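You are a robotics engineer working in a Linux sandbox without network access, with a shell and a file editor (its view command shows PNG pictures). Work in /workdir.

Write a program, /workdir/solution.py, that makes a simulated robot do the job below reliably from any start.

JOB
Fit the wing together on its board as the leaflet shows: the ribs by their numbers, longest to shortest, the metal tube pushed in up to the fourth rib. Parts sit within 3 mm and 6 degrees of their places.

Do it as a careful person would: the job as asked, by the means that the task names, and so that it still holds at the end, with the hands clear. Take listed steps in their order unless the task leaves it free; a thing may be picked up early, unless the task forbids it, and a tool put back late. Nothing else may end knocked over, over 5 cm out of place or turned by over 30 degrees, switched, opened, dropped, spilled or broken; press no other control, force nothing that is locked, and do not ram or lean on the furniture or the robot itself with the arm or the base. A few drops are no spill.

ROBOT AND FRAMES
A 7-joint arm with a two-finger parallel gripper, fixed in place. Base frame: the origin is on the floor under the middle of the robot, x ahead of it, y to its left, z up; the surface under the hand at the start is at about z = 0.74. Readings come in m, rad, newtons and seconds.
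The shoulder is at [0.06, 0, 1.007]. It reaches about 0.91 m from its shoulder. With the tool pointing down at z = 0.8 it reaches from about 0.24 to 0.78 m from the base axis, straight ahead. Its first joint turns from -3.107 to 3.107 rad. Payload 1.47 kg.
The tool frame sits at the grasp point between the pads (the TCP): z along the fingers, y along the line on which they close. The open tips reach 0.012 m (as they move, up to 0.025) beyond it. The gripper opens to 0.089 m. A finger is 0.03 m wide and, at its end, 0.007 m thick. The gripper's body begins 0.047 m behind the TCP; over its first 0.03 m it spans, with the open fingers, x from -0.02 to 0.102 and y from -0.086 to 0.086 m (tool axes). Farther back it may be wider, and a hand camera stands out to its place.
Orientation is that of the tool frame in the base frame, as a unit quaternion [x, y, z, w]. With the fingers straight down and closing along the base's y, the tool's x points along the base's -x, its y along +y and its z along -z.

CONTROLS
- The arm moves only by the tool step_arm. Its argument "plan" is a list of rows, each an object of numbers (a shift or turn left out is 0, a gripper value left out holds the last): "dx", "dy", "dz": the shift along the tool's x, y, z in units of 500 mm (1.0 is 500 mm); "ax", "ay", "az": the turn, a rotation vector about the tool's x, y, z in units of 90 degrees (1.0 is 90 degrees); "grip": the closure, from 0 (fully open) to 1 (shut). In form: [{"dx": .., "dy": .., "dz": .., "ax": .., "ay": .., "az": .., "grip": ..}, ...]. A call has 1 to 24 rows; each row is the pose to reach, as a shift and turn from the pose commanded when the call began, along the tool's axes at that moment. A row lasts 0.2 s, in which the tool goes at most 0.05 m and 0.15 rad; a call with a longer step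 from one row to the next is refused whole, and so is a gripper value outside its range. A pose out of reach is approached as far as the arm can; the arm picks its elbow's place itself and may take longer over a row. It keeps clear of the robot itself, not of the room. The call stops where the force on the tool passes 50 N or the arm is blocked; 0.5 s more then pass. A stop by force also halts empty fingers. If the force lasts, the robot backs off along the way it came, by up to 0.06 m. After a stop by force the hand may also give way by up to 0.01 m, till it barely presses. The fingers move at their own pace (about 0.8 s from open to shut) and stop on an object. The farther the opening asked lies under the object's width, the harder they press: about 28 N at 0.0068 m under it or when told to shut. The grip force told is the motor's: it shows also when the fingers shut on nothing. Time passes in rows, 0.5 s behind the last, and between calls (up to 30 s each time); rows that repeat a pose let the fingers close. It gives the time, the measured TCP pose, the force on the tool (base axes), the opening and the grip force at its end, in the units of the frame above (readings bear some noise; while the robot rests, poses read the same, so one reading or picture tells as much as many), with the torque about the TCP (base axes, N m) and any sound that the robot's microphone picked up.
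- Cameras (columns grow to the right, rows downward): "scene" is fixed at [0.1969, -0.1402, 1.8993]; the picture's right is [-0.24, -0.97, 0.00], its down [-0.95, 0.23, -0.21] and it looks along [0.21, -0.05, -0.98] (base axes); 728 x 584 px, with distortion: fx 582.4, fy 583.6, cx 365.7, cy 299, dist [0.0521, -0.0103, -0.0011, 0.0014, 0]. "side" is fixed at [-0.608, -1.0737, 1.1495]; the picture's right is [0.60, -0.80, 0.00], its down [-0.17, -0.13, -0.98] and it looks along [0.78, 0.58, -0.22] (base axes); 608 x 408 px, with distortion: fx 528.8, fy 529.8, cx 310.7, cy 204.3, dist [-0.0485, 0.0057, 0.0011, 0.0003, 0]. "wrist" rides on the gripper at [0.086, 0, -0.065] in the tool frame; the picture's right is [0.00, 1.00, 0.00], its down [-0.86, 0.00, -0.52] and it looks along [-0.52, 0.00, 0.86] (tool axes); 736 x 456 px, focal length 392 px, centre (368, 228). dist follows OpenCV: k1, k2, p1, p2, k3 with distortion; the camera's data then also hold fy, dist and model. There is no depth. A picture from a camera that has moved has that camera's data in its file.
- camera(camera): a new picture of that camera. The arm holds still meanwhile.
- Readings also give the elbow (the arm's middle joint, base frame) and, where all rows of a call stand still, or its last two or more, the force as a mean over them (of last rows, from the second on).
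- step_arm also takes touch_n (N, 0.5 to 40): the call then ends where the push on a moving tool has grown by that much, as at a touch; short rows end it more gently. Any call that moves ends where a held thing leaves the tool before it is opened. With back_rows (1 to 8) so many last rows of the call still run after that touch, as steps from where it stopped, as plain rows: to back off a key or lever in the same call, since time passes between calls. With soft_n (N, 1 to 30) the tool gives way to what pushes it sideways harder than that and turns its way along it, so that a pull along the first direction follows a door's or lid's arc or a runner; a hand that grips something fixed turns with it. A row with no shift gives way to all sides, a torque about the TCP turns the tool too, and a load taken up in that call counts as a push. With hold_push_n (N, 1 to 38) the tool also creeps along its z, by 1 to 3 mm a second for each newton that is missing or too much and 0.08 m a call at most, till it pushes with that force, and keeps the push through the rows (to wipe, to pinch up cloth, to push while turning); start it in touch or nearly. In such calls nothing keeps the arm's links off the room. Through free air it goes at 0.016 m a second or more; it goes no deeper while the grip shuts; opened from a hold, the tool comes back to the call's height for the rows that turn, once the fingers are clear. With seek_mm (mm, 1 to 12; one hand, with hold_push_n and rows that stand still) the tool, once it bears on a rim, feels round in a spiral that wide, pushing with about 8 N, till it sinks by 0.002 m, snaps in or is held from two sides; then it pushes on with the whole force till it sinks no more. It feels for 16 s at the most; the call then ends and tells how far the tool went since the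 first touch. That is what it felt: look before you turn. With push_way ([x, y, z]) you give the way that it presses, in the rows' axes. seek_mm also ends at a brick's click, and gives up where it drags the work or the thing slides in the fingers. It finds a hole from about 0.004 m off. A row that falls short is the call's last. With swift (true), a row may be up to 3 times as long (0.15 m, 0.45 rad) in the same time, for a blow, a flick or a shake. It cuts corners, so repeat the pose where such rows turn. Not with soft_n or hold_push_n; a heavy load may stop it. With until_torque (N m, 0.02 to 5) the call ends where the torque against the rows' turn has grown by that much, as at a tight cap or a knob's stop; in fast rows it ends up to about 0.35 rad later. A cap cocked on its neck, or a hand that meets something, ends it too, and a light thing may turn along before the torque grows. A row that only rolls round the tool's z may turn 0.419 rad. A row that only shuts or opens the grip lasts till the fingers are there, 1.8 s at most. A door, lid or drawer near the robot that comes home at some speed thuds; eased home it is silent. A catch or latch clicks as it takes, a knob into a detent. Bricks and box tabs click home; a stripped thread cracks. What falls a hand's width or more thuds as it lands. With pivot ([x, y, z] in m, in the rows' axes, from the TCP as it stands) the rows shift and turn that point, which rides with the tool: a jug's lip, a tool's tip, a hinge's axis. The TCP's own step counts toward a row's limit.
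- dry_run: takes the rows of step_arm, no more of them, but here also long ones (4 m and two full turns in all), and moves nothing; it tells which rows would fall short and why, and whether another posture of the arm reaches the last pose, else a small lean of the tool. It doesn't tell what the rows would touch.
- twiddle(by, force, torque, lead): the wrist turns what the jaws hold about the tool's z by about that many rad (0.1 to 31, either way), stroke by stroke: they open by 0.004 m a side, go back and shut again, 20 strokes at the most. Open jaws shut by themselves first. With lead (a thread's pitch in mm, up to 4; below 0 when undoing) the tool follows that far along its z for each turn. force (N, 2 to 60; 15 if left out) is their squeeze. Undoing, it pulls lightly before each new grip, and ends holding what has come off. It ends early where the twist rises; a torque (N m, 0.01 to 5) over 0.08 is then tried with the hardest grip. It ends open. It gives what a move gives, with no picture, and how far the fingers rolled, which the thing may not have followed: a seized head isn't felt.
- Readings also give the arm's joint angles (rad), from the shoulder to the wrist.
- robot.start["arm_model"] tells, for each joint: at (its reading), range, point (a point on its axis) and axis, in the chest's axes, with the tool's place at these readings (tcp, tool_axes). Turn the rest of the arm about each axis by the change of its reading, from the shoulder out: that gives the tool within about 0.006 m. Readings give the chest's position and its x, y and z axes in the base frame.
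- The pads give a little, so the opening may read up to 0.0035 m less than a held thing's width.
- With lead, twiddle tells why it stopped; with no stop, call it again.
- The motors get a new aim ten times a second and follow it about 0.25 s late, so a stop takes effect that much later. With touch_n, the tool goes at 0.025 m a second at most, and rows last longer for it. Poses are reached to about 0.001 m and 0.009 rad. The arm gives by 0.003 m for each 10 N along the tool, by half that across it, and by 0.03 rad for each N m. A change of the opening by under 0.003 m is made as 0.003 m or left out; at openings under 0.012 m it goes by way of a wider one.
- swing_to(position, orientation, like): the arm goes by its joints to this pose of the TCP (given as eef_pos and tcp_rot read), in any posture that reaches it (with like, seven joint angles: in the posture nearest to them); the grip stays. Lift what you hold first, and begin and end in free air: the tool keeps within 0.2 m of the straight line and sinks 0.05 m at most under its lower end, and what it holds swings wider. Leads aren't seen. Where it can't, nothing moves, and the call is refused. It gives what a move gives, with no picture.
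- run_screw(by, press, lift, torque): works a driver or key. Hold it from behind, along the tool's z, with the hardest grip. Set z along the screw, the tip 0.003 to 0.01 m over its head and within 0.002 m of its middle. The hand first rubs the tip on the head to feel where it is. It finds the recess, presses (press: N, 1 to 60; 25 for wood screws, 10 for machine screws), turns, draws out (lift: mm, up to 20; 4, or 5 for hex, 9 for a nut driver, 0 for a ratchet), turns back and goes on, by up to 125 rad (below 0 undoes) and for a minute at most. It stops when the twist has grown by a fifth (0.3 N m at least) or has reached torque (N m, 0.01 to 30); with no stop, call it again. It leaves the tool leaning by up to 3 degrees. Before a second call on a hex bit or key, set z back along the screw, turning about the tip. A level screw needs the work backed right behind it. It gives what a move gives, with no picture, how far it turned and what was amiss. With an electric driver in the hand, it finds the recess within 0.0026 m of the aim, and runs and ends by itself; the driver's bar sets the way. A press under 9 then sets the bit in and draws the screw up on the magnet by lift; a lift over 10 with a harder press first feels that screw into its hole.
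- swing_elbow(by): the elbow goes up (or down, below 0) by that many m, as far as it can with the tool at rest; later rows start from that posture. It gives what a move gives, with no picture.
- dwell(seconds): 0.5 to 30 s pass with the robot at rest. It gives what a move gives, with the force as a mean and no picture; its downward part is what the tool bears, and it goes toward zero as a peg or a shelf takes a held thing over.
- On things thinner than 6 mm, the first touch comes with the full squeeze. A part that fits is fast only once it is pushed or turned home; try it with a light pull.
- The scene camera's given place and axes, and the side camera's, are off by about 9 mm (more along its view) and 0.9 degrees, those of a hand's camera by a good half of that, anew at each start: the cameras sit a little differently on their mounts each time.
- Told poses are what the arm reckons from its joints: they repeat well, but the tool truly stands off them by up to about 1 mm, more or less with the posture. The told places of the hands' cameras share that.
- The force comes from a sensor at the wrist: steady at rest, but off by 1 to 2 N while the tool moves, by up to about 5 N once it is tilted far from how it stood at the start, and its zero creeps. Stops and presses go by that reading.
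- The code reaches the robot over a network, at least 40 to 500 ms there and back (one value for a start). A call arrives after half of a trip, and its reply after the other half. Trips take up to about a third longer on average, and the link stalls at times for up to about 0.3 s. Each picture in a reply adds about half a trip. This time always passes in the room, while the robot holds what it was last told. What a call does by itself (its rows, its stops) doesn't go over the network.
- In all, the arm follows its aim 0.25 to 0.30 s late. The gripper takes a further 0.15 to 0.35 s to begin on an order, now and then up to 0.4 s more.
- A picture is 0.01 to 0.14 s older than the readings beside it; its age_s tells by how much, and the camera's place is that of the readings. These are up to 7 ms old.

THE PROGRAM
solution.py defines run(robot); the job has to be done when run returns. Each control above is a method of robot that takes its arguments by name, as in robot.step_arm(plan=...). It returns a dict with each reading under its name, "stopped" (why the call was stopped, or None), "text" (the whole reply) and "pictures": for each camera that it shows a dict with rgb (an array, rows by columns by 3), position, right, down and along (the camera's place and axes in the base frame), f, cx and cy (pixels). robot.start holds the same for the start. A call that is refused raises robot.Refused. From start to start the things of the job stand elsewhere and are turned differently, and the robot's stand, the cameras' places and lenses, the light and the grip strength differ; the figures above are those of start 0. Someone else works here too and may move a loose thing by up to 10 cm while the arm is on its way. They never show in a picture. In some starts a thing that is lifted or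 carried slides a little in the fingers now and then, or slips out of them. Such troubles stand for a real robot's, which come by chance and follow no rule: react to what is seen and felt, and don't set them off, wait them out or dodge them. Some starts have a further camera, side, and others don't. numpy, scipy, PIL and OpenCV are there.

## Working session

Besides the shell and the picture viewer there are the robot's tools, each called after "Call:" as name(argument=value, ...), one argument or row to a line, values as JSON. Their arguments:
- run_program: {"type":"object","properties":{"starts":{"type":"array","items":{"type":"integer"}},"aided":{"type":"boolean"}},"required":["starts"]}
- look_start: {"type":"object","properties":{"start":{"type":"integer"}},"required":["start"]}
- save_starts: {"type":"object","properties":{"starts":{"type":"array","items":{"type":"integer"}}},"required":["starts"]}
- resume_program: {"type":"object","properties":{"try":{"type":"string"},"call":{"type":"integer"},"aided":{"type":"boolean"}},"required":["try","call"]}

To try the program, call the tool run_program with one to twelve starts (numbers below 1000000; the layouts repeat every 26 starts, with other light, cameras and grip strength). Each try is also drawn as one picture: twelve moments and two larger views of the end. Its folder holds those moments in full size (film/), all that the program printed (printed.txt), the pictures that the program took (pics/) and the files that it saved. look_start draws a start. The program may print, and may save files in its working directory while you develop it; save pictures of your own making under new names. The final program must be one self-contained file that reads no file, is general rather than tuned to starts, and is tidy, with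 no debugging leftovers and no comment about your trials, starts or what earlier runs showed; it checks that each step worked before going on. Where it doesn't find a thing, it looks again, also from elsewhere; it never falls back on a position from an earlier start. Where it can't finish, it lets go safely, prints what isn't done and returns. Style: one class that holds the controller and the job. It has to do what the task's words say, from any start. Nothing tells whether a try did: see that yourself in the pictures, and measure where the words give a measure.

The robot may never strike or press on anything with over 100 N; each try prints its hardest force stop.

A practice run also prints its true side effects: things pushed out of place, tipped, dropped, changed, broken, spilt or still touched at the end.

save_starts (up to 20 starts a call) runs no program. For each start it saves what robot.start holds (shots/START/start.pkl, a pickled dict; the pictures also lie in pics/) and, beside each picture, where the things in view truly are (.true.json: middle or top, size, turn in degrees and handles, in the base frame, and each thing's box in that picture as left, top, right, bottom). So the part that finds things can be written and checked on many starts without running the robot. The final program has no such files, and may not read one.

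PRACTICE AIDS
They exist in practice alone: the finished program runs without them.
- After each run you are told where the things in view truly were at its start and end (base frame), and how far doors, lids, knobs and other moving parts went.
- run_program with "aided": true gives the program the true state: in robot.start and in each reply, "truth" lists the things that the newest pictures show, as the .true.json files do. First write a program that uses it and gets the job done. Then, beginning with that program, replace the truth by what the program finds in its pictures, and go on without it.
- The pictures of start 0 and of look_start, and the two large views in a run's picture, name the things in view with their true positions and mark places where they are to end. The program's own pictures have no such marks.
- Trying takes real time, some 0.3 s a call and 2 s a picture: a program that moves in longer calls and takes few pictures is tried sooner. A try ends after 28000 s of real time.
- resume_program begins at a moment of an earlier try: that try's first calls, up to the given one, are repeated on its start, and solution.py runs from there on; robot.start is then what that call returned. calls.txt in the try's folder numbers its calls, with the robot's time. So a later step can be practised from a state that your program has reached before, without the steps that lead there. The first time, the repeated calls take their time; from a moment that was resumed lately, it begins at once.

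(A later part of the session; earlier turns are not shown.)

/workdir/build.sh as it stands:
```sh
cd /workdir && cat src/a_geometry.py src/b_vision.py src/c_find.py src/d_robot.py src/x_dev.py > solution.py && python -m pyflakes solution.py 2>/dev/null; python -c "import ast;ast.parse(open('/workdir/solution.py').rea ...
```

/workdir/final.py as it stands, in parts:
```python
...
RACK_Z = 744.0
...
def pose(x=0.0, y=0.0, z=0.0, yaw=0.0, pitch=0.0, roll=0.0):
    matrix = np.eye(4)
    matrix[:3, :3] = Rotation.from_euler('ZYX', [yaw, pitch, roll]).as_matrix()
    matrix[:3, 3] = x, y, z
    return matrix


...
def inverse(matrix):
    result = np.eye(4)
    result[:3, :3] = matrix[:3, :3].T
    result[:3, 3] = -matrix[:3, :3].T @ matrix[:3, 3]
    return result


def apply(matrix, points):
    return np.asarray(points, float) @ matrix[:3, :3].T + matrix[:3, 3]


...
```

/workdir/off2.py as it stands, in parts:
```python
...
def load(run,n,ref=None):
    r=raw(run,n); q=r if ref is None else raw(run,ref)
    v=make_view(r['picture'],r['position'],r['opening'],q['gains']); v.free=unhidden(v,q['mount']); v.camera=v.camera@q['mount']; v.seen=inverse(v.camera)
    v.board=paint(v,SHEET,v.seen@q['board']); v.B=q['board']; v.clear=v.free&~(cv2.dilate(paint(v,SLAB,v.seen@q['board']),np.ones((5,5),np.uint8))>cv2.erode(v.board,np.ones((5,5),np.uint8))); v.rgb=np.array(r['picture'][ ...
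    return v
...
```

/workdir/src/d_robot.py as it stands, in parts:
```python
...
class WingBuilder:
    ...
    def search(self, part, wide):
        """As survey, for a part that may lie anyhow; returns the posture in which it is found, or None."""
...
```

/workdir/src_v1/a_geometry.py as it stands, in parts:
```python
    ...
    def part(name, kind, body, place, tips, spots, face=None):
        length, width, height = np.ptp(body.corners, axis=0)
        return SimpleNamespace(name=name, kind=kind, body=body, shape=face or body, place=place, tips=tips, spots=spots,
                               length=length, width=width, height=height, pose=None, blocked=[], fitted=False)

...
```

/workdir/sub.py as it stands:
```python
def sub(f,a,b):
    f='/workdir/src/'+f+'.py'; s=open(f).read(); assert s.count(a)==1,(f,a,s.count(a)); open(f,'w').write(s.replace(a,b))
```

```bash
cd /workdir; cp final_v13.py solution.py; n=$(grep -n "DROPPED" runs/058_start182/log.txt | head -1 | cut -d: -f1); sed -n "$((n)),$((n+95))p" runs/058_start182/log.txt | grep -v "swing $" | cut -c1-215 | sed 's/ M\[[^]]*\]//' | tail -62
```

```text
   #pic 46 e[ 0.1  0.2  0.2 -2.2  1.5 -0.6] j[0.618, 0.36, 0.024, 2.032, -0.016, 0.75, 0.775]
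[376] hover [ 0.1  0.6 -1.7 -0.   0.  -3. ] 148
   ~377.4 at [477.8 310.2 792.7] h-7 e[-0.4  0.7  0.6 -2.   0.1 -1.9] F[0.0, 0.0, 0.1] o33.3 g0.1  
   ~379.7 at [477.8 310.2 764.7] h-7 e[-0.1  0.2 -3.6 -4.   0.2 -1.9] F[-0.2, -0.4, 1.0] o33.3 g0.4 {'touch_n': 5} stopped in row 8: the force on the tool changed by as much as was asked; the com
[380] TROUBLE rib 3 the fingers did not get round it
   ~381.0 at [477.8 310.2 768.3] h-7 e[-0.1  0.1  0.  -2.   0.1 -1.9] F[0.1, 0.0, 0.4] o41.3 g0.0  
   ~382.4 at [477.8 310.2 813.3] h-7 e[-0.2  0.3  0.2 -1.9  2.1 -1.9] F[0.2, 0.0, 0.4] o41.3 g0.1  
[382] ===== rib 3
   ~383.2 at [477.8 310.2 835. ] h-7 e[-0.2  0.5  0.4 -2.   0.1 -1.9] F[-0.2, 0.0, 0.2] o41.3 g0.0  
   ~385.9 at [ 446.2  286.1 1069.9] h37 e[-0.9  0.1  0.9 -1.6 -0.2 -2.5] F[0.1, -0.7, 0.2] o88.8 g0.0  
   ~388.3 at [ 446.2  286.1 1069.9] h37 e[-0.4  0.  -0.2  1.6  1.2  0.4] F[-0.1, -0.6, 0.6] o88.8 g0.1  
   #pic 47 e[-0.4  0.  -0.2  1.8  0.8 -1.5] j[0.068, -0.435, 0.508, 2.321, 0.37, 0.682, -0.271]
[389] guesses [(1.64, array([478., 306.]))]
   ~395.1 at [480.8 329.2 865. ] h83 e[ 0.8 -0.5 -0.7  1.3  2.1  3.7] F[0.0, 0.0, 0.3] o88.8 g0.1  
   ~398.2 at [480.8 329.2 853.1] h83 e[-0.   0.1 -0.9  1.2 -0.7  3.7] F[0.3, 0.3, 0.3] o88.8 g0.1  
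   #pic 48 e[-0.5 -0.2 -0.1  1.6 -1.6  0.6] j[0.693, 0.391, -0.005, 1.854, -0.08, 0.974, -0.712]
   ~402.3 at [446.2 286.1 904.8] h37 e[-0.1  0.2  0.   1.  -3.1  0.2] F[0.2, -0.4, 0.5] o88.8 g0.0  
   ~404.9 at [446.2 286.1 904.8] h37 e[-0.3 -0.3  0.   1.   5.2 -2.4] F[-0.1, -0.5, 0.4] o88.8 g0.2  
   #pic 49 e[-0.3 -0.3  0.   1.8  4.5 -4.9] j[-0.164, -0.154, 0.881, 2.585, 0.541, 0.127, -0.415]
[406] identified rib 3 -50 [477.9 302.9 739.2] ypr[ -7.   -0.2 -53.1] 0.96
   ~410.8 at [478.9 312.4 865. ] h-7 e[-0.2 -0.6  0.2  0.4  1.8  2.6] F[-0.2, -0.1, 0.3] o0.0 g22.6  
   ~415.2 at [478.9 312.4 798.9] h-7 e[-0.1 -0.3  0.  -1.8 -0.1  2.6] F[-0.2, 0.0, 0.4] o0.0 g22.4  
   ~416.0 at [478.9 312.4 798.9] h-7 e[-0.3 -0.   0.  -1.6  1.9  2.6] F[-0.1, -0.2, 0.6] o0.0 g22.5  
   ~420.8 at [478.9 312.4 769.9] h-7 e[-0.1  0.1 -1.2 -1.8 -0.1  2.6] F[0.0, 0.1, 0.7] o0.0 g22.4 {'touch_n': 2} stopped in row 20: the force on the tool changed by as much as was asked; the com
   ~423.7 at [481.6 334.3 771.1] h-7 e[ 0.1  0.6  4.6 -1.6  1.9  2.6] F[0.0, -0.3, 0.4] o0.0 g22.7 {'hold_push_n': 2} 
   ~425.3 at [481.6 334.3 821.1] h-7 e[ 0.   0.3  5.1 -1.6  1.9  2.6] F[0.0, -0.2, 0.3] o0.0 g22.5  
[425] TROUBLE rib 3 it lay against something and is drawn away
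   ~426.6 at [481.6 334.3 821.1] h-7 e[ 0.1  0.1  4.9 -1.6  1.9  2.6] F[0.1, -0.1, 0.3] o11.9 g0.1  
   ~428.0 at [481.6 334.3 866.1] h-7 e[-0.   0.5  5.1 -1.6  1.9  2.6] F[0.2, -0.2, 0.3] o11.9 g0.1  
[428] ===== rib 3
   ~430.6 at [ 446.6  286.6 1069.9] h37 e[-3.   0.6  3.8  0.8 -3.1  0.5] F[0.1, -0.8, 0.5] o88.8 g0.0  
   ~433.1 at [ 446.6  286.6 1069.9] h37 e[-0.   0.2  0.1 -1.5  4.8 -0.8] F[0.0, -0.6, 0.6] o88.8 g0.1  
   #pic 50 e[-0.   0.2  0.1 -1.2  4.3 -2.5] j[0.065, -0.433, 0.513, 2.321, 0.37, 0.677, -0.271]
[434] guesses [(1.62, array([478., 307.]))]
   ~439.3 at [481.1 329.7 865. ] h83 e[-0.1  0.6  0.6 -1.7 -0.5  3.3] F[0.1, 0.1, 0.2] o88.8 g0.0  
   ~441.6 at [481.1 329.7 850.8] h83 e[-0.2  0.2  0.1 -0.4 -2.   3.2] F[0.1, 0.0, 0.4] o88.8 g0.0  
   #pic 51 e[-0.3  0.1 -0.  -1.6 -1.1  1.3] j[0.679, 0.396, 0.01, 1.854, -0.089, 0.965, -0.703]
   ~445.7 at [446.6 286.6 902.5] h37 e[ 0.2  0.5 -0.2  0.2 -1.2  0.3] F[-0.2, -0.6, 0.6] o88.8 g0.0  
   ~448.3 at [446.6 286.6 902.5] h37 e[ 0.1  0.2 -0.   1.3 -3.2 -1.4] F[0.3, -0.4, 0.6] o88.8 g0.1  
   #pic 52 e[ 0.1  0.2 -0.1 -0.  -3.3 -2.6] j[-0.194, -0.147, 0.906, 2.58, 0.51, 0.131, -0.389]
[449] identified rib 3 -90 [478.7 310.6 742.7] ypr[ -7.3  -0.4 -12.9] 0.98
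[449] grip 0.08 [-0.8 -0.4 23.9] ypr[  0.   0. 180.] [477.9 310.8 766.5] ypr[ -7.3   0.  180. ] 24.2
   ~454.8 at [475.4 311.5 865. ] h-7 e[-0.5  0.   0.6 -0.1 -2.  -2.5] F[-0.2, 0.1, 0.5] o33.7 g0.0  
   ~459.1 at [475.4 311.5 818.6] h-7 e[-0.2  0.2 -0.5  1.9 -2.1  1.4] F[0.0, -0.1, 0.5] o33.7 g0.1  
   #pic 53 e[-0.4  0.4 -0.5  1.6 -1.  -0. ] j[0.623, 0.358, 0.021, 2.032, -0.007, 0.752, 0.775]
[460] hover [ 0.   0.7 -1.7 -0.   0.  -3.1] 160
   ~461.2 at [478.  311.5 792.9] h-7 e[ 0.9  0.3 -0.2  1.9 -2.1  0.4] F[0.0, 0.0, 0.6] o33.7 g0.1  
   ~463.7 at [478.  311.5 764.9] h-7 e[ 0.5  0.3 -3.2 -0.1 -2.   0.4] F[-0.2, -0.2, 1.6] o33.7 g0.5 {'touch_n': 5} stopped in row 8: the force on the tool changed by as much as was asked; the comm
[464] TROUBLE rib 3 the fingers did not get round it
   ~465.0 at [478.  311.5 768.1] h-7 e[ 0.5  0.4  0.   1.9 -2.1  0.4] F[-0.1, -0.2, 0.5] o41.6 g0.1  
   ~466.4 at [478.  311.5 813.1] h-7 e[ 0.4 -0.2 -1.3  2.  -0.1  0.4] F[0.0, -0.3, 0.9] o41.6 g0.0  
[466] ===== rib 3
   ~467.2 at [478.  311.5 835. ] h-7 e[-0.   0.5  0.   1.9 -2.1  0.4] F[-0.1, 0.1, 0.4] o41.6 g0.0  
   ~469.9 at [ 446.6  287.2 1069.9] h37 e[-0.4  0.3  0.2 -1.6  2.4  0.9] F[-0.1, -0.7, 0.7] o88.8 g0.0  
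   ~472.3 at [ 446.6  287.2 1069.9] h37 e[ 0.   0.2 -0.3  2.8  4.  -0.5] F[0.0, -0.6, 0.7] o88.8 g0.1  
   #pic 54 e[ 0.1  0.1 -0.3  1.8  4.  -1.4] j[0.054, -0.435, 0.522, 2.32, 0.38, 0.679, -0.279]
[474] guesses [(1.63, array([479., 308.]))]
   ~478.3 at [481.2 330.4 865. ] h83 e[-0.3  0.8 -0.8 -0.3  3.6  2.4] F[0.3, 0.1, 0.4] o88.8 g0.1  
   ~480.7 at [481.2 330.4 853.3] h83 e[-0.2  0.  -0.   1.1  2.2  3.6] F[0.2, 0.0, 0.3] o88.8 g0.1  
   #pic 55 e[-0.2 -0.2 -0.  -1.7  0.6  1.6] j[0.686, 0.393, 0.005, 1.85, -0.084, 0.97, -0.702]
   ~484.9 at [446.6 287.2 905. ] h37 e[ 0.   0.8 -0.4  2.2  2.   3.9] F[0.3, -0.6, 0.6] o88.8 g0.0  
   ~487.6 at [446.6 287.2 905. ] h37 e[-0.4 -0.3 -0.1 -1.   0.6  1. ] F[0.1, -0.6, 0.7] o88.8 g0.0  
```

```bash
cd /workdir; n=$(grep -n "===== tip block" runs/058_start186/log.txt | head -1 | cut -d: -f1); sed -n "$((n)),$((n+130))p" runs/058_start186/log.txt | grep -v "swing $" | cut -c1-235 | sed 's/ M\[[^]]*\]//' | grep -v "o88.[0-9] g0.[0-9]  $" | head -70
```

```text
[1070] ===== tip block
   #pic 130 e[ 0.3 -0.  -0.2  1.4 -4.   3.3] j[1.332, 0.073, 0.15, 1.869, -0.016, 0.66, 0.012]
[1076] guesses [(1.7, array([ 23., 764.]))]
   #pic 131 e[ 0.2  0.2 -0.1  3.2  0.9 -0.9] j[1.278, 0.7, 0.398, 1.59, -0.543, 0.386, 0.351]
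[1082] measured tip block 0 [ 19.9 762.3 740.8] ypr[-117.3   -0.     0. ] 1.0 True
[1082] grip 3.08 [ 7.3  0.  39. ] ypr[  0.   17.2 180. ] [ 16.6 755.8 779.8] ypr[-117.3   17.2 -180. ] 30.0
   ~1087.8 at [-87.9 642.2 865.5] h-124 e[ 0.3 -0.4 -0.7  4.1 -2.1 -8.3] F[0.3, 0.3, 0.8] o38.9 g0.0  
   ~1089.5 at [  8.3 739.7 865. ] h-117 e[ 0.3  0.4  0.  -1.1  3.6 -3.6] F[-0.1, -0.1, 0.6] o38.9 g0.1  
   ~1092.9 at [  8.3 739.7 826.6] h-117 e[-0.8  0.5 -0.8 -1.5  0.8 -1.8] F[0.1, 0.2, 0.5] o38.9 g0.0  
   #pic 132 e[-0.6  0.5 -0.8 -1.3  1.4 -0. ] j[1.637, 0.946, 0.072, 1.107, -0.291, 0.857, -2.398]
[1094] hover [ 0.1 -1.4 -0.1  0.  -0.   5.5] 4
[1094] TROUBLE tip block it is no longer where it was seen
   ~1096.3 at [  8.3 739.7 826.6] h-117 e[-0.5  0.4  0.1 -1.5  0.8 -1.8] F[0.1, 0.2, 0.7] o46.7 g0.1  
   ~1097.8 at [  8.3 739.7 871.6] h-117 e[ 0.3  0.1 -0.3 -1.   0.9  0.9] F[0.0, 0.2, 0.4] o46.7 g0.1  
[1098] ===== tip block
   #pic 133 e[-0.  -0.6  0.3  2.5 -3.4 -1.6] j[1.6, 0.471, 0.031, 1.326, -0.016, 0.801, 0.007]
[1110] guesses [(1.73, array([ 35., 820.]))]
   #pic 134 e[ 0.2 -0.2  0.2  1.7 -3.2 -2.3] j[1.269, 1.384, 0.073, 0.597, 1.077, 1.152, -1.82]
   #pic 135 e[-0.2  0.6 -0.1 -2.4 -3.8 -0.4] j[1.6, 0.812, 0.0, 1.248, -0.003, 0.543, 0.002]
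[1127] identified tip block 0 [ 33.2 818.5 740.3] ypr[-116.5    0.2   -0.2] 0.98
[1127] grip 41.71 [ 8.5 -0.  37.3] ypr[180.  -20.1 180. ] [ 29.4 810.9 777.6] ypr[ 63.5 -20.1 180. ] 30.0
   ~1130.8 at [ 17. 786. 865.] h63 e[-0.   0.5  0.6 -1.8  1.1 -1. ] F[0.4, 0.5, 0.5] o38.9 g0.0  
   ~1133.4 at [ 17.  786.  822.8] h63 e[ 1.3 -0.  -1.9  0.9  0.4 -0.5] F[-0.3, -0.1, 0.3] o38.9 g0.0  
   #pic 136 e[ 1.3  0.  -1.8 -0.5 -0.1  0.1] j[1.74, 1.211, -0.195, 0.667, -0.014, 0.976, 0.597]
[1134] hover [ 0.1  0.1  0.8 -0.  -0.   2.1] 203
   ~1136.5 at [ 29.4 810.8 806.4] h64 e[-14.9  -0.3 -19.7  -3.    1.    3.7] F[0.1, 0.2, 0.7] o38.9 g0.0  out of reach, approached as far as the arm can: row 1 (row 1: the arm is stretched; short by 0.024 m and 0.0
[1136] TROUBLE tip block the fingers did not get round it
   ~1138.2 at [ 20.  792.4 819.8] h63 e[-0.7  0.2  1.2  0.5  0.1 -2.7] F[0.2, 0.2, 0.8] o46.7 g0.0  
   ~1139.8 at [ 20.  792.4 864.8] h63 e[-2.4  1.4  0.1  2.8  3.9 -2.3] F[0.2, 0.1, 0.7] o46.7 g0.1  
[1140] ===== tip block
   #pic 137 e[ 0.7  0.  -0.6  1.5 -2.6  1.7] j[1.054, 0.499, 0.684, 1.52, -0.545, 0.559, 0.326]
[1146] guesses [(1.74, array([ 36., 819.]))]
   ~1150.8 at [ 98.2 786.  865. ] h153 e[  3.5  -1.7  -2.5 -19.   -3.8  10.9] F[-0.5, -4.6, -3.0] o88.7 g0.0  out of reach, approached as far as the arm can: row 10 (row 10: the arm is stretched; short by 0.004 m a
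[1152] swing refused it found no way there; nothing moved
   ~1153.1 at [ 98.2 786.  797.6] h153 e[ 42.8  -2.3 -24.8 -11.5  -4.6   5.7] F[-0.2, -4.6, -2.9] o88.7 g0.1  out of reach, approached as far as the arm can: row 2 (row 2: the arm is stretched; short by 0.013 m and
   #pic 138 e[-0.2  0.   0.   0.2 -1.7  1.2] j[1.098, 1.59, 1.3, 0.391, -0.276, 1.182, -1.482]
   #pic 139 e[-0.1  0.6  0.3 -1.4 -0.1  3.7] j[1.618, 0.817, -0.023, 1.265, 0.026, 0.515, -0.012]
[1162] identified tip block 0 [ 33.1 818.4 740. ] ypr[-116.5    0.2   -0.4] 0.96
[1162] grip 46.67 [ 8.5 -0.  37.3] ypr[180.  -20.1 180. ] [ 29.3 810.8 777.3] ypr[ 63.5 -20.1 180. ] 30.0
   ~1165.3 at [ 16.9 785.9 865. ] h64 e[-0.5  0.6  0.4 -1.5  1.2 -3.1] F[0.2, 0.1, 0.3] o34.8 g0.2  
   ~1167.4 at [ 16.9 785.9 822.5] h64 e[ 2.3 -0.9 -4.6  3.1  8.7 -2.3] F[-0.1, 0.1, 2.4] o34.8 g0.1  
   #pic 140 e[-0.6  0.5  0.7 -1.1  0.  -3.3] j[1.752, 1.203, -0.222, 0.696, 0.014, 0.956, 0.585]
[1168] hover [-0.  -0.1  1.  -0.  -0.   0.9] 203
   ~1170.6 at [ 29.3 810.8 806.3] h64 e[-14.7   0.9 -16.6  -2.    0.9  -1.3] F[0.2, 0.3, 0.6] o34.8 g0.0  out of reach, approached as far as the arm can: row 1 (row 1: the arm is stretched; short by 0.022 m and 0.0
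[1171] TROUBLE tip block the fingers did not get round it
   ~1171.8 at [ 21.4 793.  816.9] h64 e[0. 0. 0. 0. 0. 0.] F[0.1, 0.3, 0.7] o42.9 g0.1  
   ~1173.5 at [ 21.4 793.  861.9] h64 e[-2.2  0.6  0.   2.5  4.  -0.6] F[0.3, 0.2, 0.1] o42.9 g0.2  
[1174] ===== tip block
   ~1175.0 at [  36.1  727.2 1059.6] h92 e[ -78.   -12.6  192.3 -249.3 -338.1  427.6] F[0.3, 0.0, 0.5] o88.4 g0.1  out of reach, approached as far as the arm can: row 1 (row 1: the arm is stretched; short by 0.004 
   ~1175.8 at [ 21.4 791.  902.2] h64 e[-9.1  1.1 19.7 -0.   0.  -0. ] F[0.5, 0.2, 0.0] o88.4 g0.1  out of reach, approached as far as the arm can: row 1 (row 1: the arm is stretched; short by 0.02 m and 0.0 rad)
   #pic 141 e[ 0.5  0.1 -0.5 -1.6 -3.4  3.1] j[1.054, 0.499, 0.686, 1.518, -0.552, 0.562, 0.335]
[1185] guesses [(1.73, array([ 36., 817.]))]
   ~1188.2 at [ 98.1 785.9 865. ] h154 e[  4.2  -1.3  -2.2 -19.4  -5.6   6.2] F[0.0, -4.6, -2.8] o88.4 g0.1  out of reach, approached as far as the arm can: row 10 (row 10: the arm is stretched; short by 0.004 m an
[1190] swing refused it found no way there; nothing moved
   ~1191.1 at [ 98.1 785.9 797.4] h154 e[ 41.7  -3.5 -24.   -6.4  -1.5   9.8] F[-1.0, -4.6, -3.0] o88.4 g0.1  out of reach, approached as far as the arm can: row 2 (row 2: the arm is stretched; short by 0.012 m and 
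   #pic 142 e[ 0.3  0.1 -0.4 -1.  -1.   2.1] j[1.105, 1.604, 1.347, 0.372, -0.321, 1.196, -1.475]
   #pic 143 e[-0.3  0.9  0.6  2.7 -2.1 -2. ] j[1.618, 0.817, -0.021, 1.264, 0.035, 0.518, -0.024]
[1199] identified tip block 0 [ 33.  818.3 740.5] ypr[-116.4    0.1   -0.1] 0.97
[1199] grip 51.63 [ 8.5 -0.  37.3] ypr[180.  -20.1 180. ] [ 29.3 810.7 777.8] ypr[ 63.6 -20.1 180. ] 30.0
   ~1203.4 at [ 16.9 785.8 865. ] h64 e[ 0.1 -0.4 -1.1 -2.3  5.6 -2.3] F[0.0, 0.2, 0.4] o35.1 g0.0  
   ~1205.3 at [ 16.9 785.8 823. ] h64 e[ 3.  -0.9 -4.8  4.7  8.1  3.5] F[0.1, 0.3, 1.9] o35.1 g0.0  
   #pic 144 e[ 0.3 -0.3 -0.9  0.9 -0.3  1.7] j[1.707, 1.197, -0.099, 0.688, -0.113, 0.965, 0.628]
[1206] hover [ 0.  -0.2  0.5 -0.  -0.   0. ] 203
   ~1207.6 at [ 29.1 810.7 806.3] h64 e[-15.5   0.7 -16.6  -0.5  -2.6   1.9] F[0.0, 0.2, -0.1] o35.1 g0.1  out of reach, approached as far as the arm can: row 1 (row 1: the arm is stretched; short by 0.023 m and 0.
[1208] TROUBLE tip block the fingers did not get round it
   ~1209.7 at [ 20.7 792.3 816.6] h63 e[ 0.6 -0.4 -0.6 -0.9  2.  -1.2] F[-0.1, 0.0, 0.7] o43.2 g0.1  
   ~1211.3 at [ 20.7 792.3 861.6] h63 e[-1.7  1.1 -0.8  2.5  4.  -0.6] F[-0.1, 0.3, 0.4] o43.2 g0.1  
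[1211] ===== tip block
   ~1212.7 at [  36.1  727.1 1059.6] h92 e[ -78.6  -13.1  192.  -247.6 -340.8  431.4] F[0.1, 0.1, 0.5] o88.7 g0.1  out of reach, approached as far as the arm can: row 1 (row 1: the arm is stretched; short by 0.004 
   ~1213.8 at [ 20.9 790.2 902.1] h63 e[-8.6  1.2 17.6  1.7  1.   0.3] F[0.1, 0.0, 0.7] o88.7 g0.0  out of reach, approached as far as the arm can: row 1 (row 1: the arm is stretched; short by 0.02 m and 0.0 rad)
```

```bash
cd /workdir; n=$(grep -n "DROPPED rib 6" runs/058_start187/log.txt | head -1 | cut -d: -f1); sed -n "$((n)),$((n+260))p" runs/058_start187/log.txt | grep -v "^   ~" | cut -c1-150 | sed 's/ e\[.*//' | head -75
```

```text
[760] DROPPED rib 6 0.17
[760] TROUBLE rib 6 dropped on purpose
[763] ===== rib 6
   #pic 80
[769] guesses [(1.96, array([212., 676.]))]
   #pic 81
   #pic 82
[790] identified rib 6 90 [210.6 672.3 749.9] ypr[29.9 -1.3 21.9] 0.99
[790] grip 0.18 [-1.7  0.3 24.2] ypr[  0.   0. 180.] [208.9 670.8 769.8] ypr[ 29.9  -1.3 180. ] 21.8
   #pic 83
[800] hover [-0.  -0.3  0.6 -0.   0.  -0.7] 159
   #pic 84
[814] board [ 0.08  0.07  0.01  0.01 -0.19  0.33] 244
[814] in hand [ 0.21 -0.27  0.    0.    0.   11.93] 78
[819] lowered [-0.1 -0.3  3.5  0.2 -1.4 -2.5]
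[822] TROUBLE rib 6 it had fallen over and is laid down again
[825] ===== rib 6
   #pic 85
[831] guesses [(1.8, array([669., 157.])), (1.46, array([815.,  50.])), (1.69, array([821., 114.])), (1.7, array([673.,  85.])), (1.54, array([534., 2
   #pic 86
   #pic 87
[848] identified rib 6 0 [530.  286.5 771.4] ypr[44.5  1.9  0. ] 0.58
[848] grip 0.0 [ 0.   0.  31.6] ypr[  0.   0. 180.] [530.8 287.2 803. ] ypr[ 44.5   1.9 180. ] 4.0
   #pic 88
[855] hover [-0.9 -0.2  0.5 -0.  -0.  -2.2] 140
   #pic 89
[865] board [ 0.11 -0.31  0.12 -0.15 -0.19  0.31] 256
[865] in hand [ 1.2  -0.13  0.    0.    0.   -0.51] 44
[869] lowered [  1.5   0.1  -6.2  -2.6 -11.4  -0.5]
   #pic 90
[879] board [ 0.04  0.27  0.09 -0.02 -0.09 -0.21] 331
[879] inspected rib 6 [-0.   0.1  5.   0.  23.6 -1.3] 59 6.5
   #pic 91
[884] board [-0.19  0.04  0.07 -0.03  0.   -1.04] 369
[884] inspected rib 6 [ 0.   0.1  5.2  0.  22.8 -1. ] 61 6.6
[884] TROUBLE rib 6 it does not sit in its place
[887] ===== rib 6
   #pic 92
[893] guesses [(1.78, array([679., 173.])), (1.42, array([814.,  51.])), (1.68, array([754., 174.])), (1.7, array([672.,  84.])), (1.62, array([534., 
   #pic 93
   #pic 94
[910] identified rib 6 0 [532.3 304.8 765.3] ypr[45.1  1.4  0. ] 0.6
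[910] grip 0.0 [ 0.   0.  31.6] ypr[  0.   0. 180.] [532.9 305.3 796.9] ypr[ 45.1   1.4 180. ] 4.0
   #pic 95
[917] hover [ 5.6 -0.1  0.9  0.  -0.  -2.8] 137
   #pic 96
[926] board [ 0.08  0.06  0.11 -0.19 -0.15  0.92] 260
[926] in hand [ 0.26  0.04  0.    0.   -0.    0.18] 17
[931] lowered [ 0.3  0.5 -5.3 -2.  -6.4  0.5]
   #pic 97
[940] board [-0.05 -0.15  0.07 -0.01 -0.1  -0.35] 327
[940] inspected rib 6 [-0.   0.1  5.4 -0.  29.  -1.6] 48 7.3
   #pic 98
[945] board [-0.08  0.    0.08 -0.04 -0.05 -1.08] 362
[945] inspected rib 6 [-0.   0.1  5.8 -0.  27.6 -1. ] 45 7.5
[945] TROUBLE rib 6 it does not sit in its place
[948] ===== rib 6
   #pic 99
[954] guesses [(1.8, array([669., 156.])), (1.44, array([815.,  52.])), (1.68, array([754., 174.])), (1.69, array([673.,  85.])), (1.61, array([524., 
   #pic 100
   #pic 101
[972] identified rib 6 0 [532.5 305.  766. ] ypr[-134.9   10.8   -0.1] 0.56
[972] grip 3.27 [ 0.   0.  31.6] ypr[  0.   0. 180.] [528.4 300.8 797. ] ypr[-134.9   10.8 -180. ] 4.0
   #pic 102
[984] hover [ 5.4 -0.1  2.3 -0.   0.  -2.3] 161
   #pic 103
[999] board [ 0.13  0.13  0.15 -0.19 -0.19  1.83] 246
[999] in hand [ 1.7  -0.16  0.    0.    0.    1.32] 56
[1004] lowered [  1.7  -0.4 -10.1  -1.  -31.1   3.3]
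[1008] lowered [  2.8   0.4  -9.8  -2.8 -31.9   3.3]
[1012] lowered [  3.4  -0.1 -10.   -2.8 -31.9   3.3]
[1016] lowered [  4.4  -0.1  -9.6  -2.8 -31.9   3.3]
[1019] lowered [  5.2  -0.2  -9.6  -2.8 -31.9   3.3]
[1023] lowered [  5.9  -0.   -9.5  -0.2 -33.   -0.4]
[1028] lowered [ 6.1  0.2 -4.7 -3.2  0.4 -0.4]
```

```bash
cd /workdir; n=$(grep -n "^\[800\] hover" runs/058_start187/log.txt | head -1 | cut -d: -f1); sed -n "$((n)),$((n+14))p" runs/058_start187/log.txt | cut -c1-170; python - <<'E'
import cv2, numpy as np, pickle
ims=[]
for n in (82,84,86,87,90,94):
    im=pickle.load(open(f'/workdir/runs/058_start187/p{n}.pkl','rb'))['picture']['rgb'][:,:,::-1].copy(); cv2.putText(im,str(n),(5,20),0,0.7,(255,255,255),2); ims.append(im)
cv2.imwrite('/workdir/v/187.png',np.vstack([np.hstack(ims[i:i+2]) for i in (0,2,4)]))
E
```

```text
[800] hover [-0.  -0.3  0.6 -0.   0.  -0.7] 159
   ~801.7 at [208.5 670.2 798.3] h30 e[ 2.  -1.4 -4.2  3.5  2.4 -4.6] F[-0.7, -0.2, 0.5] M[0.06, -0.1, -0.02] o30.4 g0.1  
   ~804.7 at [209.  670.5 770.3] h30 e[ 0.1 -0.5 -0.2 -0.3  1.4 -4.7] F[-0.9, -0.3, 0.0] M[0.05, -0.13, -0.01] o30.4 g0.1 {'touch_n': 5} 
   ~806.1 at [209.  670.5 770.3] h30 e[ 0.1 -0.5 -0.2 -0.4  1.4 -0.8] F[-0.8, -0.5, 0.1] M[0.06, -0.14, -0.02] o21.3 g27.8  
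   ~807.7 at [209.  670.5 800.3] h30 e[-0.4 -0.1 -0.5 -0.4  1.4 -0.8] F[-0.9, -0.5, -0.3] M[0.09, -0.14, -0.01] o21.3 g27.7  
   ~812.3 at [530.6 286.4 821.3] h45 e[ 0.6 -0.3 -0.8 -0.  -1.4  0.2] F[-0.9, -0.4, -0.1] M[0.07, -0.14, -0.01] o21.3 g27.9  
   #pic 84 e[ 0.6 -0.6 -0.9 -0.  -1.9  1.5] j[0.632, 0.447, -0.093, 1.887, 0.054, 0.81, -0.274]
[814] board [ 0.08  0.07  0.01  0.01 -0.19  0.33] 244
[814] in hand [ 0.21 -0.27  0.    0.    0.   11.93] 78
   ~815.0 at [530.6 286.6 814.3] h44 e[ 0.4 -0.3 -0.3 -0.6  0.4 -2.5] F[-0.9, -0.4, -0.1] M[0.07, -0.14, -0.01] o21.3 g28.1  
   ~818.6 at [530.6 286.6 794.3] h44 e[-0.1 -0.3  0.5  0.2 -1.4 -2.5] F[-0.9, -0.4, 0.0] M[0.07, -0.14, -0.01] o3.9 g25.0 {'touch_n': 5} 
[819] lowered [-0.1 -0.3  3.5  0.2 -1.4 -2.5]
   ~820.0 at [530.6 286.6 794.3] h44 e[ 0.1 -0.2  0.1 -0.6  0.4 -2.5] F[-0.9, -0.3, 0.0] M[0.06, -0.14, -0.01] o12.0 g0.1  
   ~821.6 at [530.6 286.6 839.3] h44 e[ 0.   0.1 -0.9 -0.6  0.4 -2.5] F[-1.0, -0.3, 0.0] M[0.05, -0.15, -0.01] o12.0 g0.1  
[822] TROUBLE rib 6 it had fallen over and is laid down again
```

View /workdir/v/187.png

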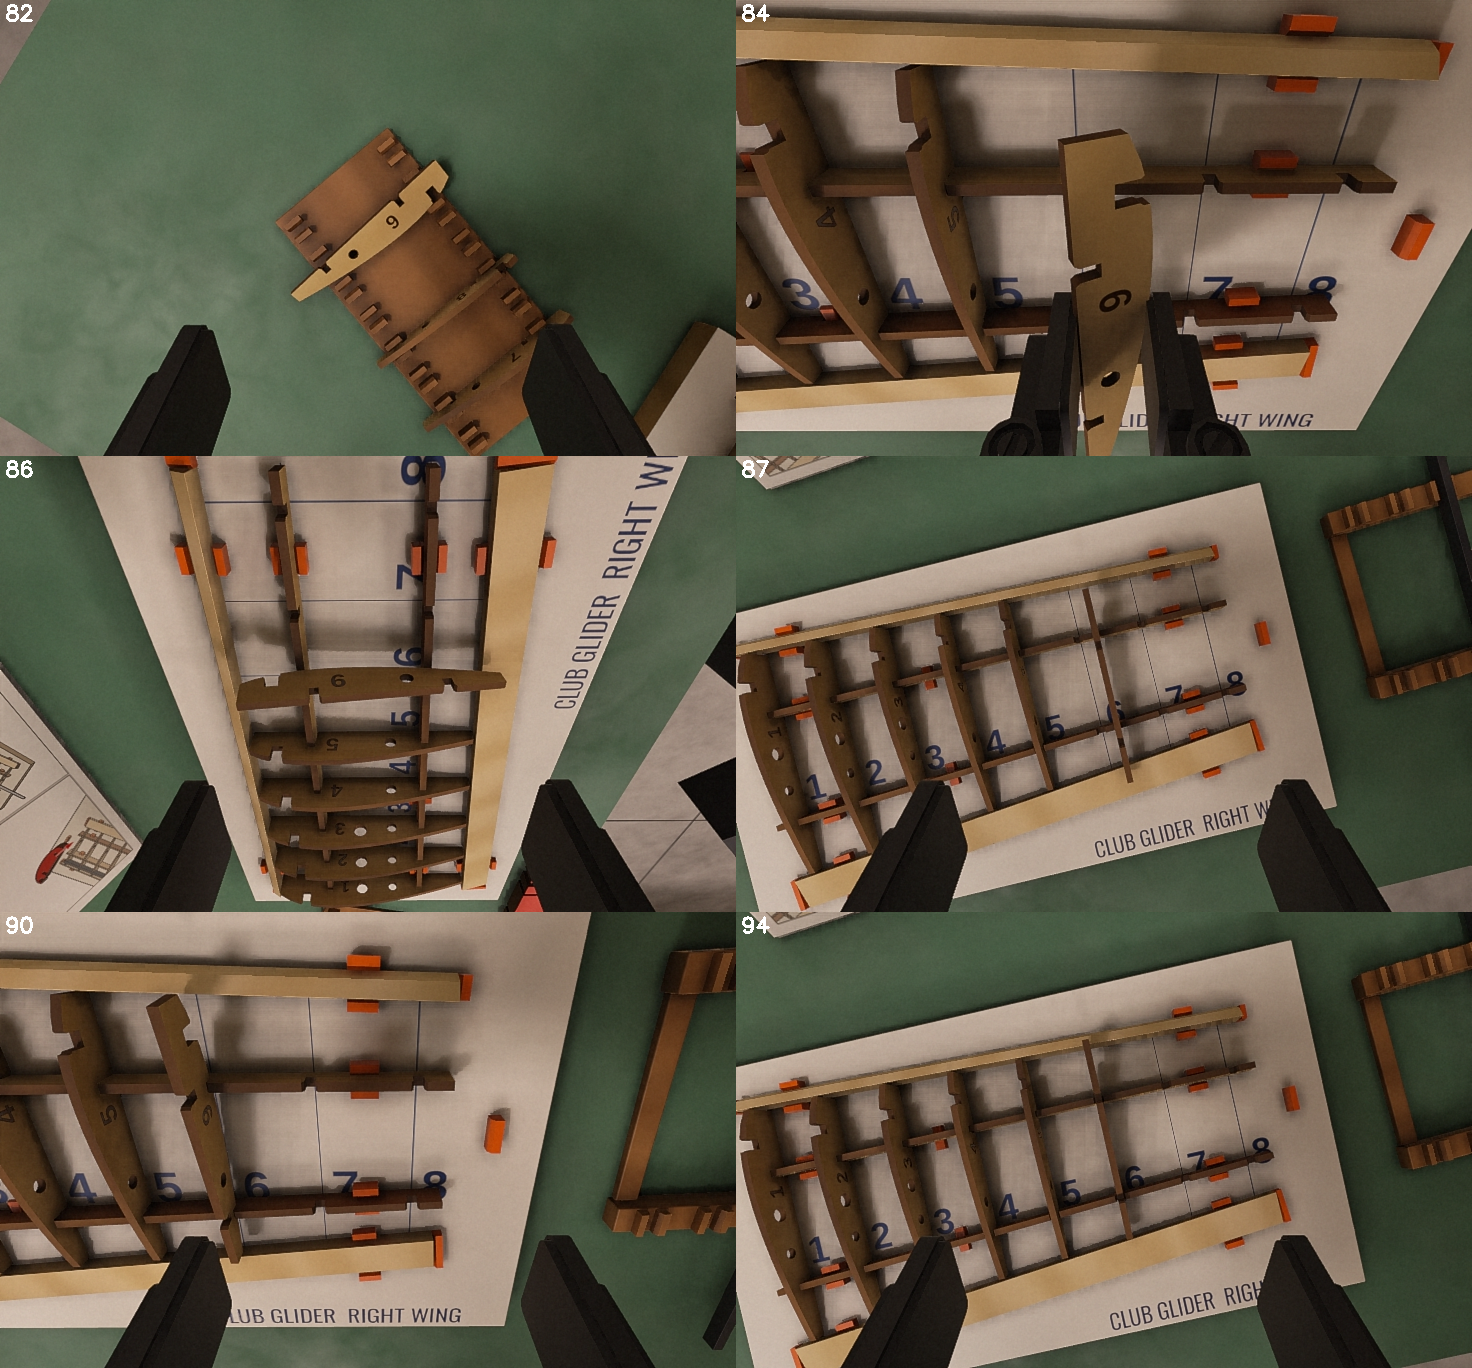

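```bash
cd /workdir; python - <<'E'
from sub import sub
sub('d_robot', '''        """Which points lie over the rack's bare floor, between its rows of pegs and clear of the ribs in it."""''',
 '''        """Which points lie well above the rack's bare floor, between its rows of pegs and clear of the ribs in it."""''')
sub('d_robot', "        x, y, _ = apply(inverse(self.rack), points).T\n        taken", "        x, y, _ = apply(inverse(self.rack), points).T\n        taken")
sub('d_robot', "return (abs(x) < 125) & (abs(y) < 31) & (abs(x[:, None] - taken) > 4).all(1)", "return (points[:, 2] > RACK_Z + 3) & (abs(x) < 125) & (abs(y) < 31) & (abs(x[:, None] - taken) > 4).all(1)")
sub('d_robot', "part.material == 'face' and part.pose[2, 3] > RACK_Z + 3 and self.over_rack", "part.material == 'face' and self.over_rack")
sub('d_robot', '''        leans = (0, 0.17, 0.35, 0.5, 0.65) if part.kind == 'rib' else (0, 0.17, -0.15, 0.35, -0.3)
''', '''        leans = (0, 0.17, 0.35) if part.kind == 'rib' else (0, 0.17, -0.15, 0.35, -0.3)
        if part.kind == 'rib' or part.kind == 'tip' and part.blocked:
            leans += (0.5, 0.65)
''')
sub('a_geometry', '''        if abs(roll) > 0.7:
''', '''        if abs(roll) > 2.5:
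            posture.place = posture.place @ pose(y=4, roll=0.45)
        elif abs(roll) > 0.7:
''')
sub('a_geometry', "(90, -90, 50, -50, 25, -25))", "(90, -90, 50, -50, 25, -25, 180))")
E
cat > at.py <<'E'
import sys,re
run,pattern=sys.argv[1],sys.argv[2]
lines=open(f'/workdir/runs/{run}/log.txt').read().split('\n')
i=[k for k,l in enumerate(lines) if re.search(pattern,l)][int(sys.argv[3]) if len(sys.argv)>3 else 0]
j=next(k for k in range(i,len(lines)) if '=====' in lines[k])
t=float(re.findall(r'~([\d.]+)',next(l for l in lines[:j][::-1] if '~' in l))[0])
pic=re.findall(r'#pic (\d+)',next(l for l in lines[j:] if '#pic' in l))[0]
call=min((l.split() for l in open(f'/workdir/runs/{run}/calls.txt') if l[0].isdigit()),key=lambda c:abs(float(c[1])-t))
print(run,lines[j],'pic',pic,'call',call)
E
python at.py 058_start182 "DROPPED rib 3"; python at.py 058_start181 "DROPPED rib 4"; python at.py 058_start185 "rib 7 it slipped"; python at.py 058_start185 "DROPPED rib 3"; python at.py 058_start186 "TROUBLE tip block it is no"; python at.py 058_start187 "TROUBLE rib 6 it had fallen"; python at.py 058_start180 "DROPPED rib 8"
```

```text
058_start182 [344] ===== rib 3 pic 43 call ['244', '343.7', 's', 'step_arm']
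058_start181 [464] ===== rib 4 pic 56 call ['323', '464.4', 's', 'step_arm']
058_start185 [665] ===== rib 7 pic 76 call ['461', '664.7', 's', 'step_arm']
058_start185 [349] ===== rib 3 pic 43 call ['245', '349.4', 's', 'step_arm']
058_start186 [1098] ===== tip block pic 133 call ['777', '1097.8', 's', 'step_arm']
058_start187 [825] ===== rib 6 pic 85 call ['509', '824.6', 's', 'step_arm']
058_start180 [645] ===== rib 8 pic 81 call ['480', '644.6', 's', 'step_arm']
```

```bash
cd /workdir; cat > mkmulti.py <<'E'
import sys,pickle,base64,os
os.system('sh /workdir/build.sh')
states={}
for spec in sys.argv[1:]:
    run,pic,t=spec.split(':')
    r=pickle.load(open(f'/workdir/runs/{run}/p{pic}.pkl','rb')); r.pop('picture'); r['count']=1
    states[float(t)]=base64.b64encode(pickle.dumps(r))
open('/workdir/solution.py','a').write(f"""
STATES = {states!r}
LIMIT = 8
run0 = run
def run(robot):
    global STATE
    STATE = STATES[min(STATES, key=lambda t: abs(t - robot.start['time_s']))]
    run0(robot)
""")
E
python mkmulti.py 058_start182:43:343.7 058_start181:56:464.4 058_start185:76:664.7 058_start186:133:1097.8 058_start187:85:824.6 054_start172:80:477.8
```

```text
(no output)
```

Call:
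resume_program(
  try="058_start182",
  call=244,
)

```text
start 182: the program ran to its end; ended at 499 s after 103 calls; force stops 0; side effects: none; picture: runs/059_start182/film.png
truly, at the start (base frame, m): main spar middle [0.425, -0.402, 0.759], turned 3.0 degrees; rear spar middle [0.482, -0.715, 0.746], turned -17.0 degrees; leading edge middle [0.43, -0.496, 0.759], turned 3.0 degrees; trailing edge middle [0.432, -0.536, 0.756], turned 3.0 degrees; carbon spar middle [0.428, -0.464, 0.756], turned 3.0 degrees; joiner tube middle [0.435, -0.577, 0.756], turned 3.0 degrees; plywood rib middle [0.458, 0.239, 0.757], turned -96.0 degrees; plywood rib middle [0.45, 0.161, 0.757], turned -96.0 degrees; plywood rib middle [0.463, 0.291, 0.756], turned -96.0 degrees; plywood rib middle [0.445, 0.11, 0.756], turned -96.0 degrees; plywood rib middle [0.455, 0.213, 0.756], turned -96.0 degrees; plywood rib middle [0.461, 0.265, 0.755], turned -96.0 degrees; plywood rib middle [0.447, 0.135, 0.755], turned -96.0 degrees; plywood rib middle [0.453, 0.187, 0.754], turned -96.0 degrees; wing tip block middle [0.309, 0.217, 0.748], turned 139.0 degrees; building board middle [0.425, -0.15, 0.753], turned -90.0 degrees
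truly, at the end (base frame, m): main spar middle [0.465, -0.147, 0.767], turned -90.0 degrees; rear spar middle [0.398, -0.147, 0.766], turned -87.0 degrees; leading edge middle [0.508, -0.145, 0.767], turned -92.0 degrees; trailing edge middle [0.354, -0.145, 0.764], turned -84.0 degrees; carbon spar middle [0.428, -0.464, 0.756], turned 3.0 degrees; joiner tube middle [0.435, -0.577, 0.756], turned 3.0 degrees; plywood rib middle [0.43, 0.008, 0.773], turned -90.0 degrees; plywood rib middle [0.432, -0.036, 0.773], turned -90.0 degrees; plywood rib middle [0.433, -0.08, 0.772], turned -90.0 degrees; plywood rib middle [0.445, 0.109, 0.756], turned -96.0 degrees; plywood rib middle [0.455, 0.212, 0.756], turned -96.0 degrees; plywood rib middle [0.46, 0.264, 0.755], turned -96.0 degrees; plywood rib middle [0.447, 0.135, 0.755], turned -96.0 degrees; plywood rib middle [0.453, 0.186, 0.754], turned -96.0 degrees; wing tip block middle [0.309, 0.217, 0.748], turned 139.0 degrees; building board middle [0.425, -0.15, 0.753], turned -90.0 degrees
rib 3: it had fallen over and is laid down again
enough
```

Call:
resume_program(
  try="058_start187",
  call=509,
)

```text
start 187: the program ran to its end; ended at 1150 s after 200 calls; force stops 0; side effects: none; picture: runs/060_start187/film.png
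truly, at the start (base frame, m): main spar middle [0.686, 0.154, 0.759], turned 48.0 degrees; rear spar middle [0.759, 0.173, 0.758], turned 48.0 degrees; leading edge middle [0.756, 0.09, 0.759], turned 48.0 degrees; trailing edge middle [0.786, 0.063, 0.756], turned 48.0 degrees; carbon spar middle [0.732, 0.111, 0.756], turned 48.0 degrees; joiner tube middle [0.816, 0.036, 0.756], turned 48.0 degrees; plywood rib middle [0.224, 0.66, 0.757], turned -63.0 degrees; plywood rib middle [0.259, 0.59, 0.757], turned -63.0 degrees; plywood rib middle [0.2, 0.707, 0.756], turned -63.0 degrees; plywood rib middle [0.282, 0.544, 0.756], turned -63.0 degrees; plywood rib middle [0.235, 0.637, 0.756], turned -63.0 degrees; plywood rib middle [0.212, 0.683, 0.755], turned -63.0 degrees; plywood rib middle [0.27, 0.567, 0.755], turned -63.0 degrees; plywood rib middle [0.247, 0.614, 0.754], turned -63.0 degrees; wing tip block middle [0.199, 0.39, 0.748], turned -136.0 degrees; building board middle [0.477, 0.336, 0.753], turned -45.0 degrees
truly, at the end (base frame, m): main spar middle [0.502, 0.367, 0.767], turned -45.0 degrees; rear spar middle [0.455, 0.319, 0.766], turned -42.0 degrees; leading edge middle [0.533, 0.398, 0.767], turned -47.0 degrees; trailing edge middle [0.424, 0.289, 0.764], turned -39.0 degrees; carbon spar middle [0.732, 0.111, 0.756], turned 47.0 degrees; joiner tube middle [0.815, 0.036, 0.756], turned 48.0 degrees; plywood rib middle [0.368, 0.452, 0.773], turned -45.0 degrees; plywood rib middle [0.4, 0.422, 0.773], turned -45.0 degrees; plywood rib middle [0.432, 0.391, 0.772], turned -45.0 degrees; plywood rib middle [0.464, 0.361, 0.772], turned -45.0 degrees; plywood rib middle [0.496, 0.331, 0.772], turned -45.0 degrees; plywood rib middle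 [0.528, 0.3, 0.771], turned -45.0 degrees; plywood rib middle [0.27, 0.567, 0.755], turned -63.0 degrees; plywood rib middle [0.247, 0.613, 0.754], turned -63.0 degrees; wing tip block middle [0.199, 0.39, 0.748], turned -136.0 degrees; building board middle [0.477, 0.336, 0.753], turned -45.0 degrees
rib 6: it had fallen over and is laid down again
rib 6: it does not sit in its place
enough
```

Call:
resume_program(
  try="058_start186",
  call=777,
)

```text
start 186: the program ran to its end; ended at 1243 s after 104 calls; force stops 0; side effects: none; picture: runs/061_start186/film.png
truly, at the start (base frame, m): main spar middle [0.661, 0.213, 0.759], turned 48.0 degrees; rear spar middle [0.685, 0.192, 0.758], turned 48.0 degrees; leading edge middle [0.731, 0.149, 0.759], turned 48.0 degrees; trailing edge middle [0.761, 0.123, 0.756], turned 48.0 degrees; carbon spar middle [0.707, 0.17, 0.756], turned 48.0 degrees; joiner tube middle [0.792, 0.096, 0.756], turned 48.0 degrees; plywood rib middle [0.17, 0.645, 0.757], turned -28.0 degrees; plywood rib middle [0.239, 0.608, 0.757], turned -28.0 degrees; plywood rib middle [0.124, 0.67, 0.756], turned -28.0 degrees; plywood rib middle [0.285, 0.584, 0.756], turned -28.0 degrees; plywood rib middle [0.193, 0.633, 0.756], turned -28.0 degrees; plywood rib middle [0.147, 0.658, 0.755], turned -28.0 degrees; plywood rib middle [0.262, 0.596, 0.755], turned -28.0 degrees; plywood rib middle [0.216, 0.621, 0.754], turned -28.0 degrees; wing tip block middle [0.02, 0.763, 0.748], turned 153.0 degrees; rib rack middle [0.205, 0.627, 0.745], turned -28.0 degrees
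truly, at the end (base frame, m): main spar middle [0.432, 0.367, 0.767], turned -45.0 degrees; rear spar middle [0.384, 0.319, 0.766], turned -42.0 degrees; leading edge middle [0.462, 0.398, 0.767], turned -47.0 degrees; trailing edge middle [0.353, 0.29, 0.764], turned -39.0 degrees; carbon spar middle [0.446, 0.381, 0.777], turned -45.0 degrees; joiner tube middle [0.792, 0.096, 0.756], turned 48.0 degrees; plywood rib middle [0.297, 0.451, 0.773], turned -45.0 degrees; plywood rib middle [0.329, 0.421, 0.773], turned -45.0 degrees; plywood rib middle [0.361, 0.391, 0.772], turned -45.0 degrees; plywood rib middle [0.394, 0.361, 0.772], turned -45.0 degrees; plywood rib middle [0.426, 0.331, 0.772], turned -45.0 degrees; plywood rib middle [0.458, 0.301, 0.771], turned -45.0 degrees; plywood rib middle [0.49, 0.271, 0.771], turned -45.0 degrees; plywood rib middle [0.522, 0.241, 0.77], turned -45.0 degrees; wing tip block middle [0.535, 0.228, 0.768], turned -45.0 degrees; building board middle [0.407, 0.336, 0.753], turned -45.0 degrees
tip block: the fingers did not get round it
enough
```

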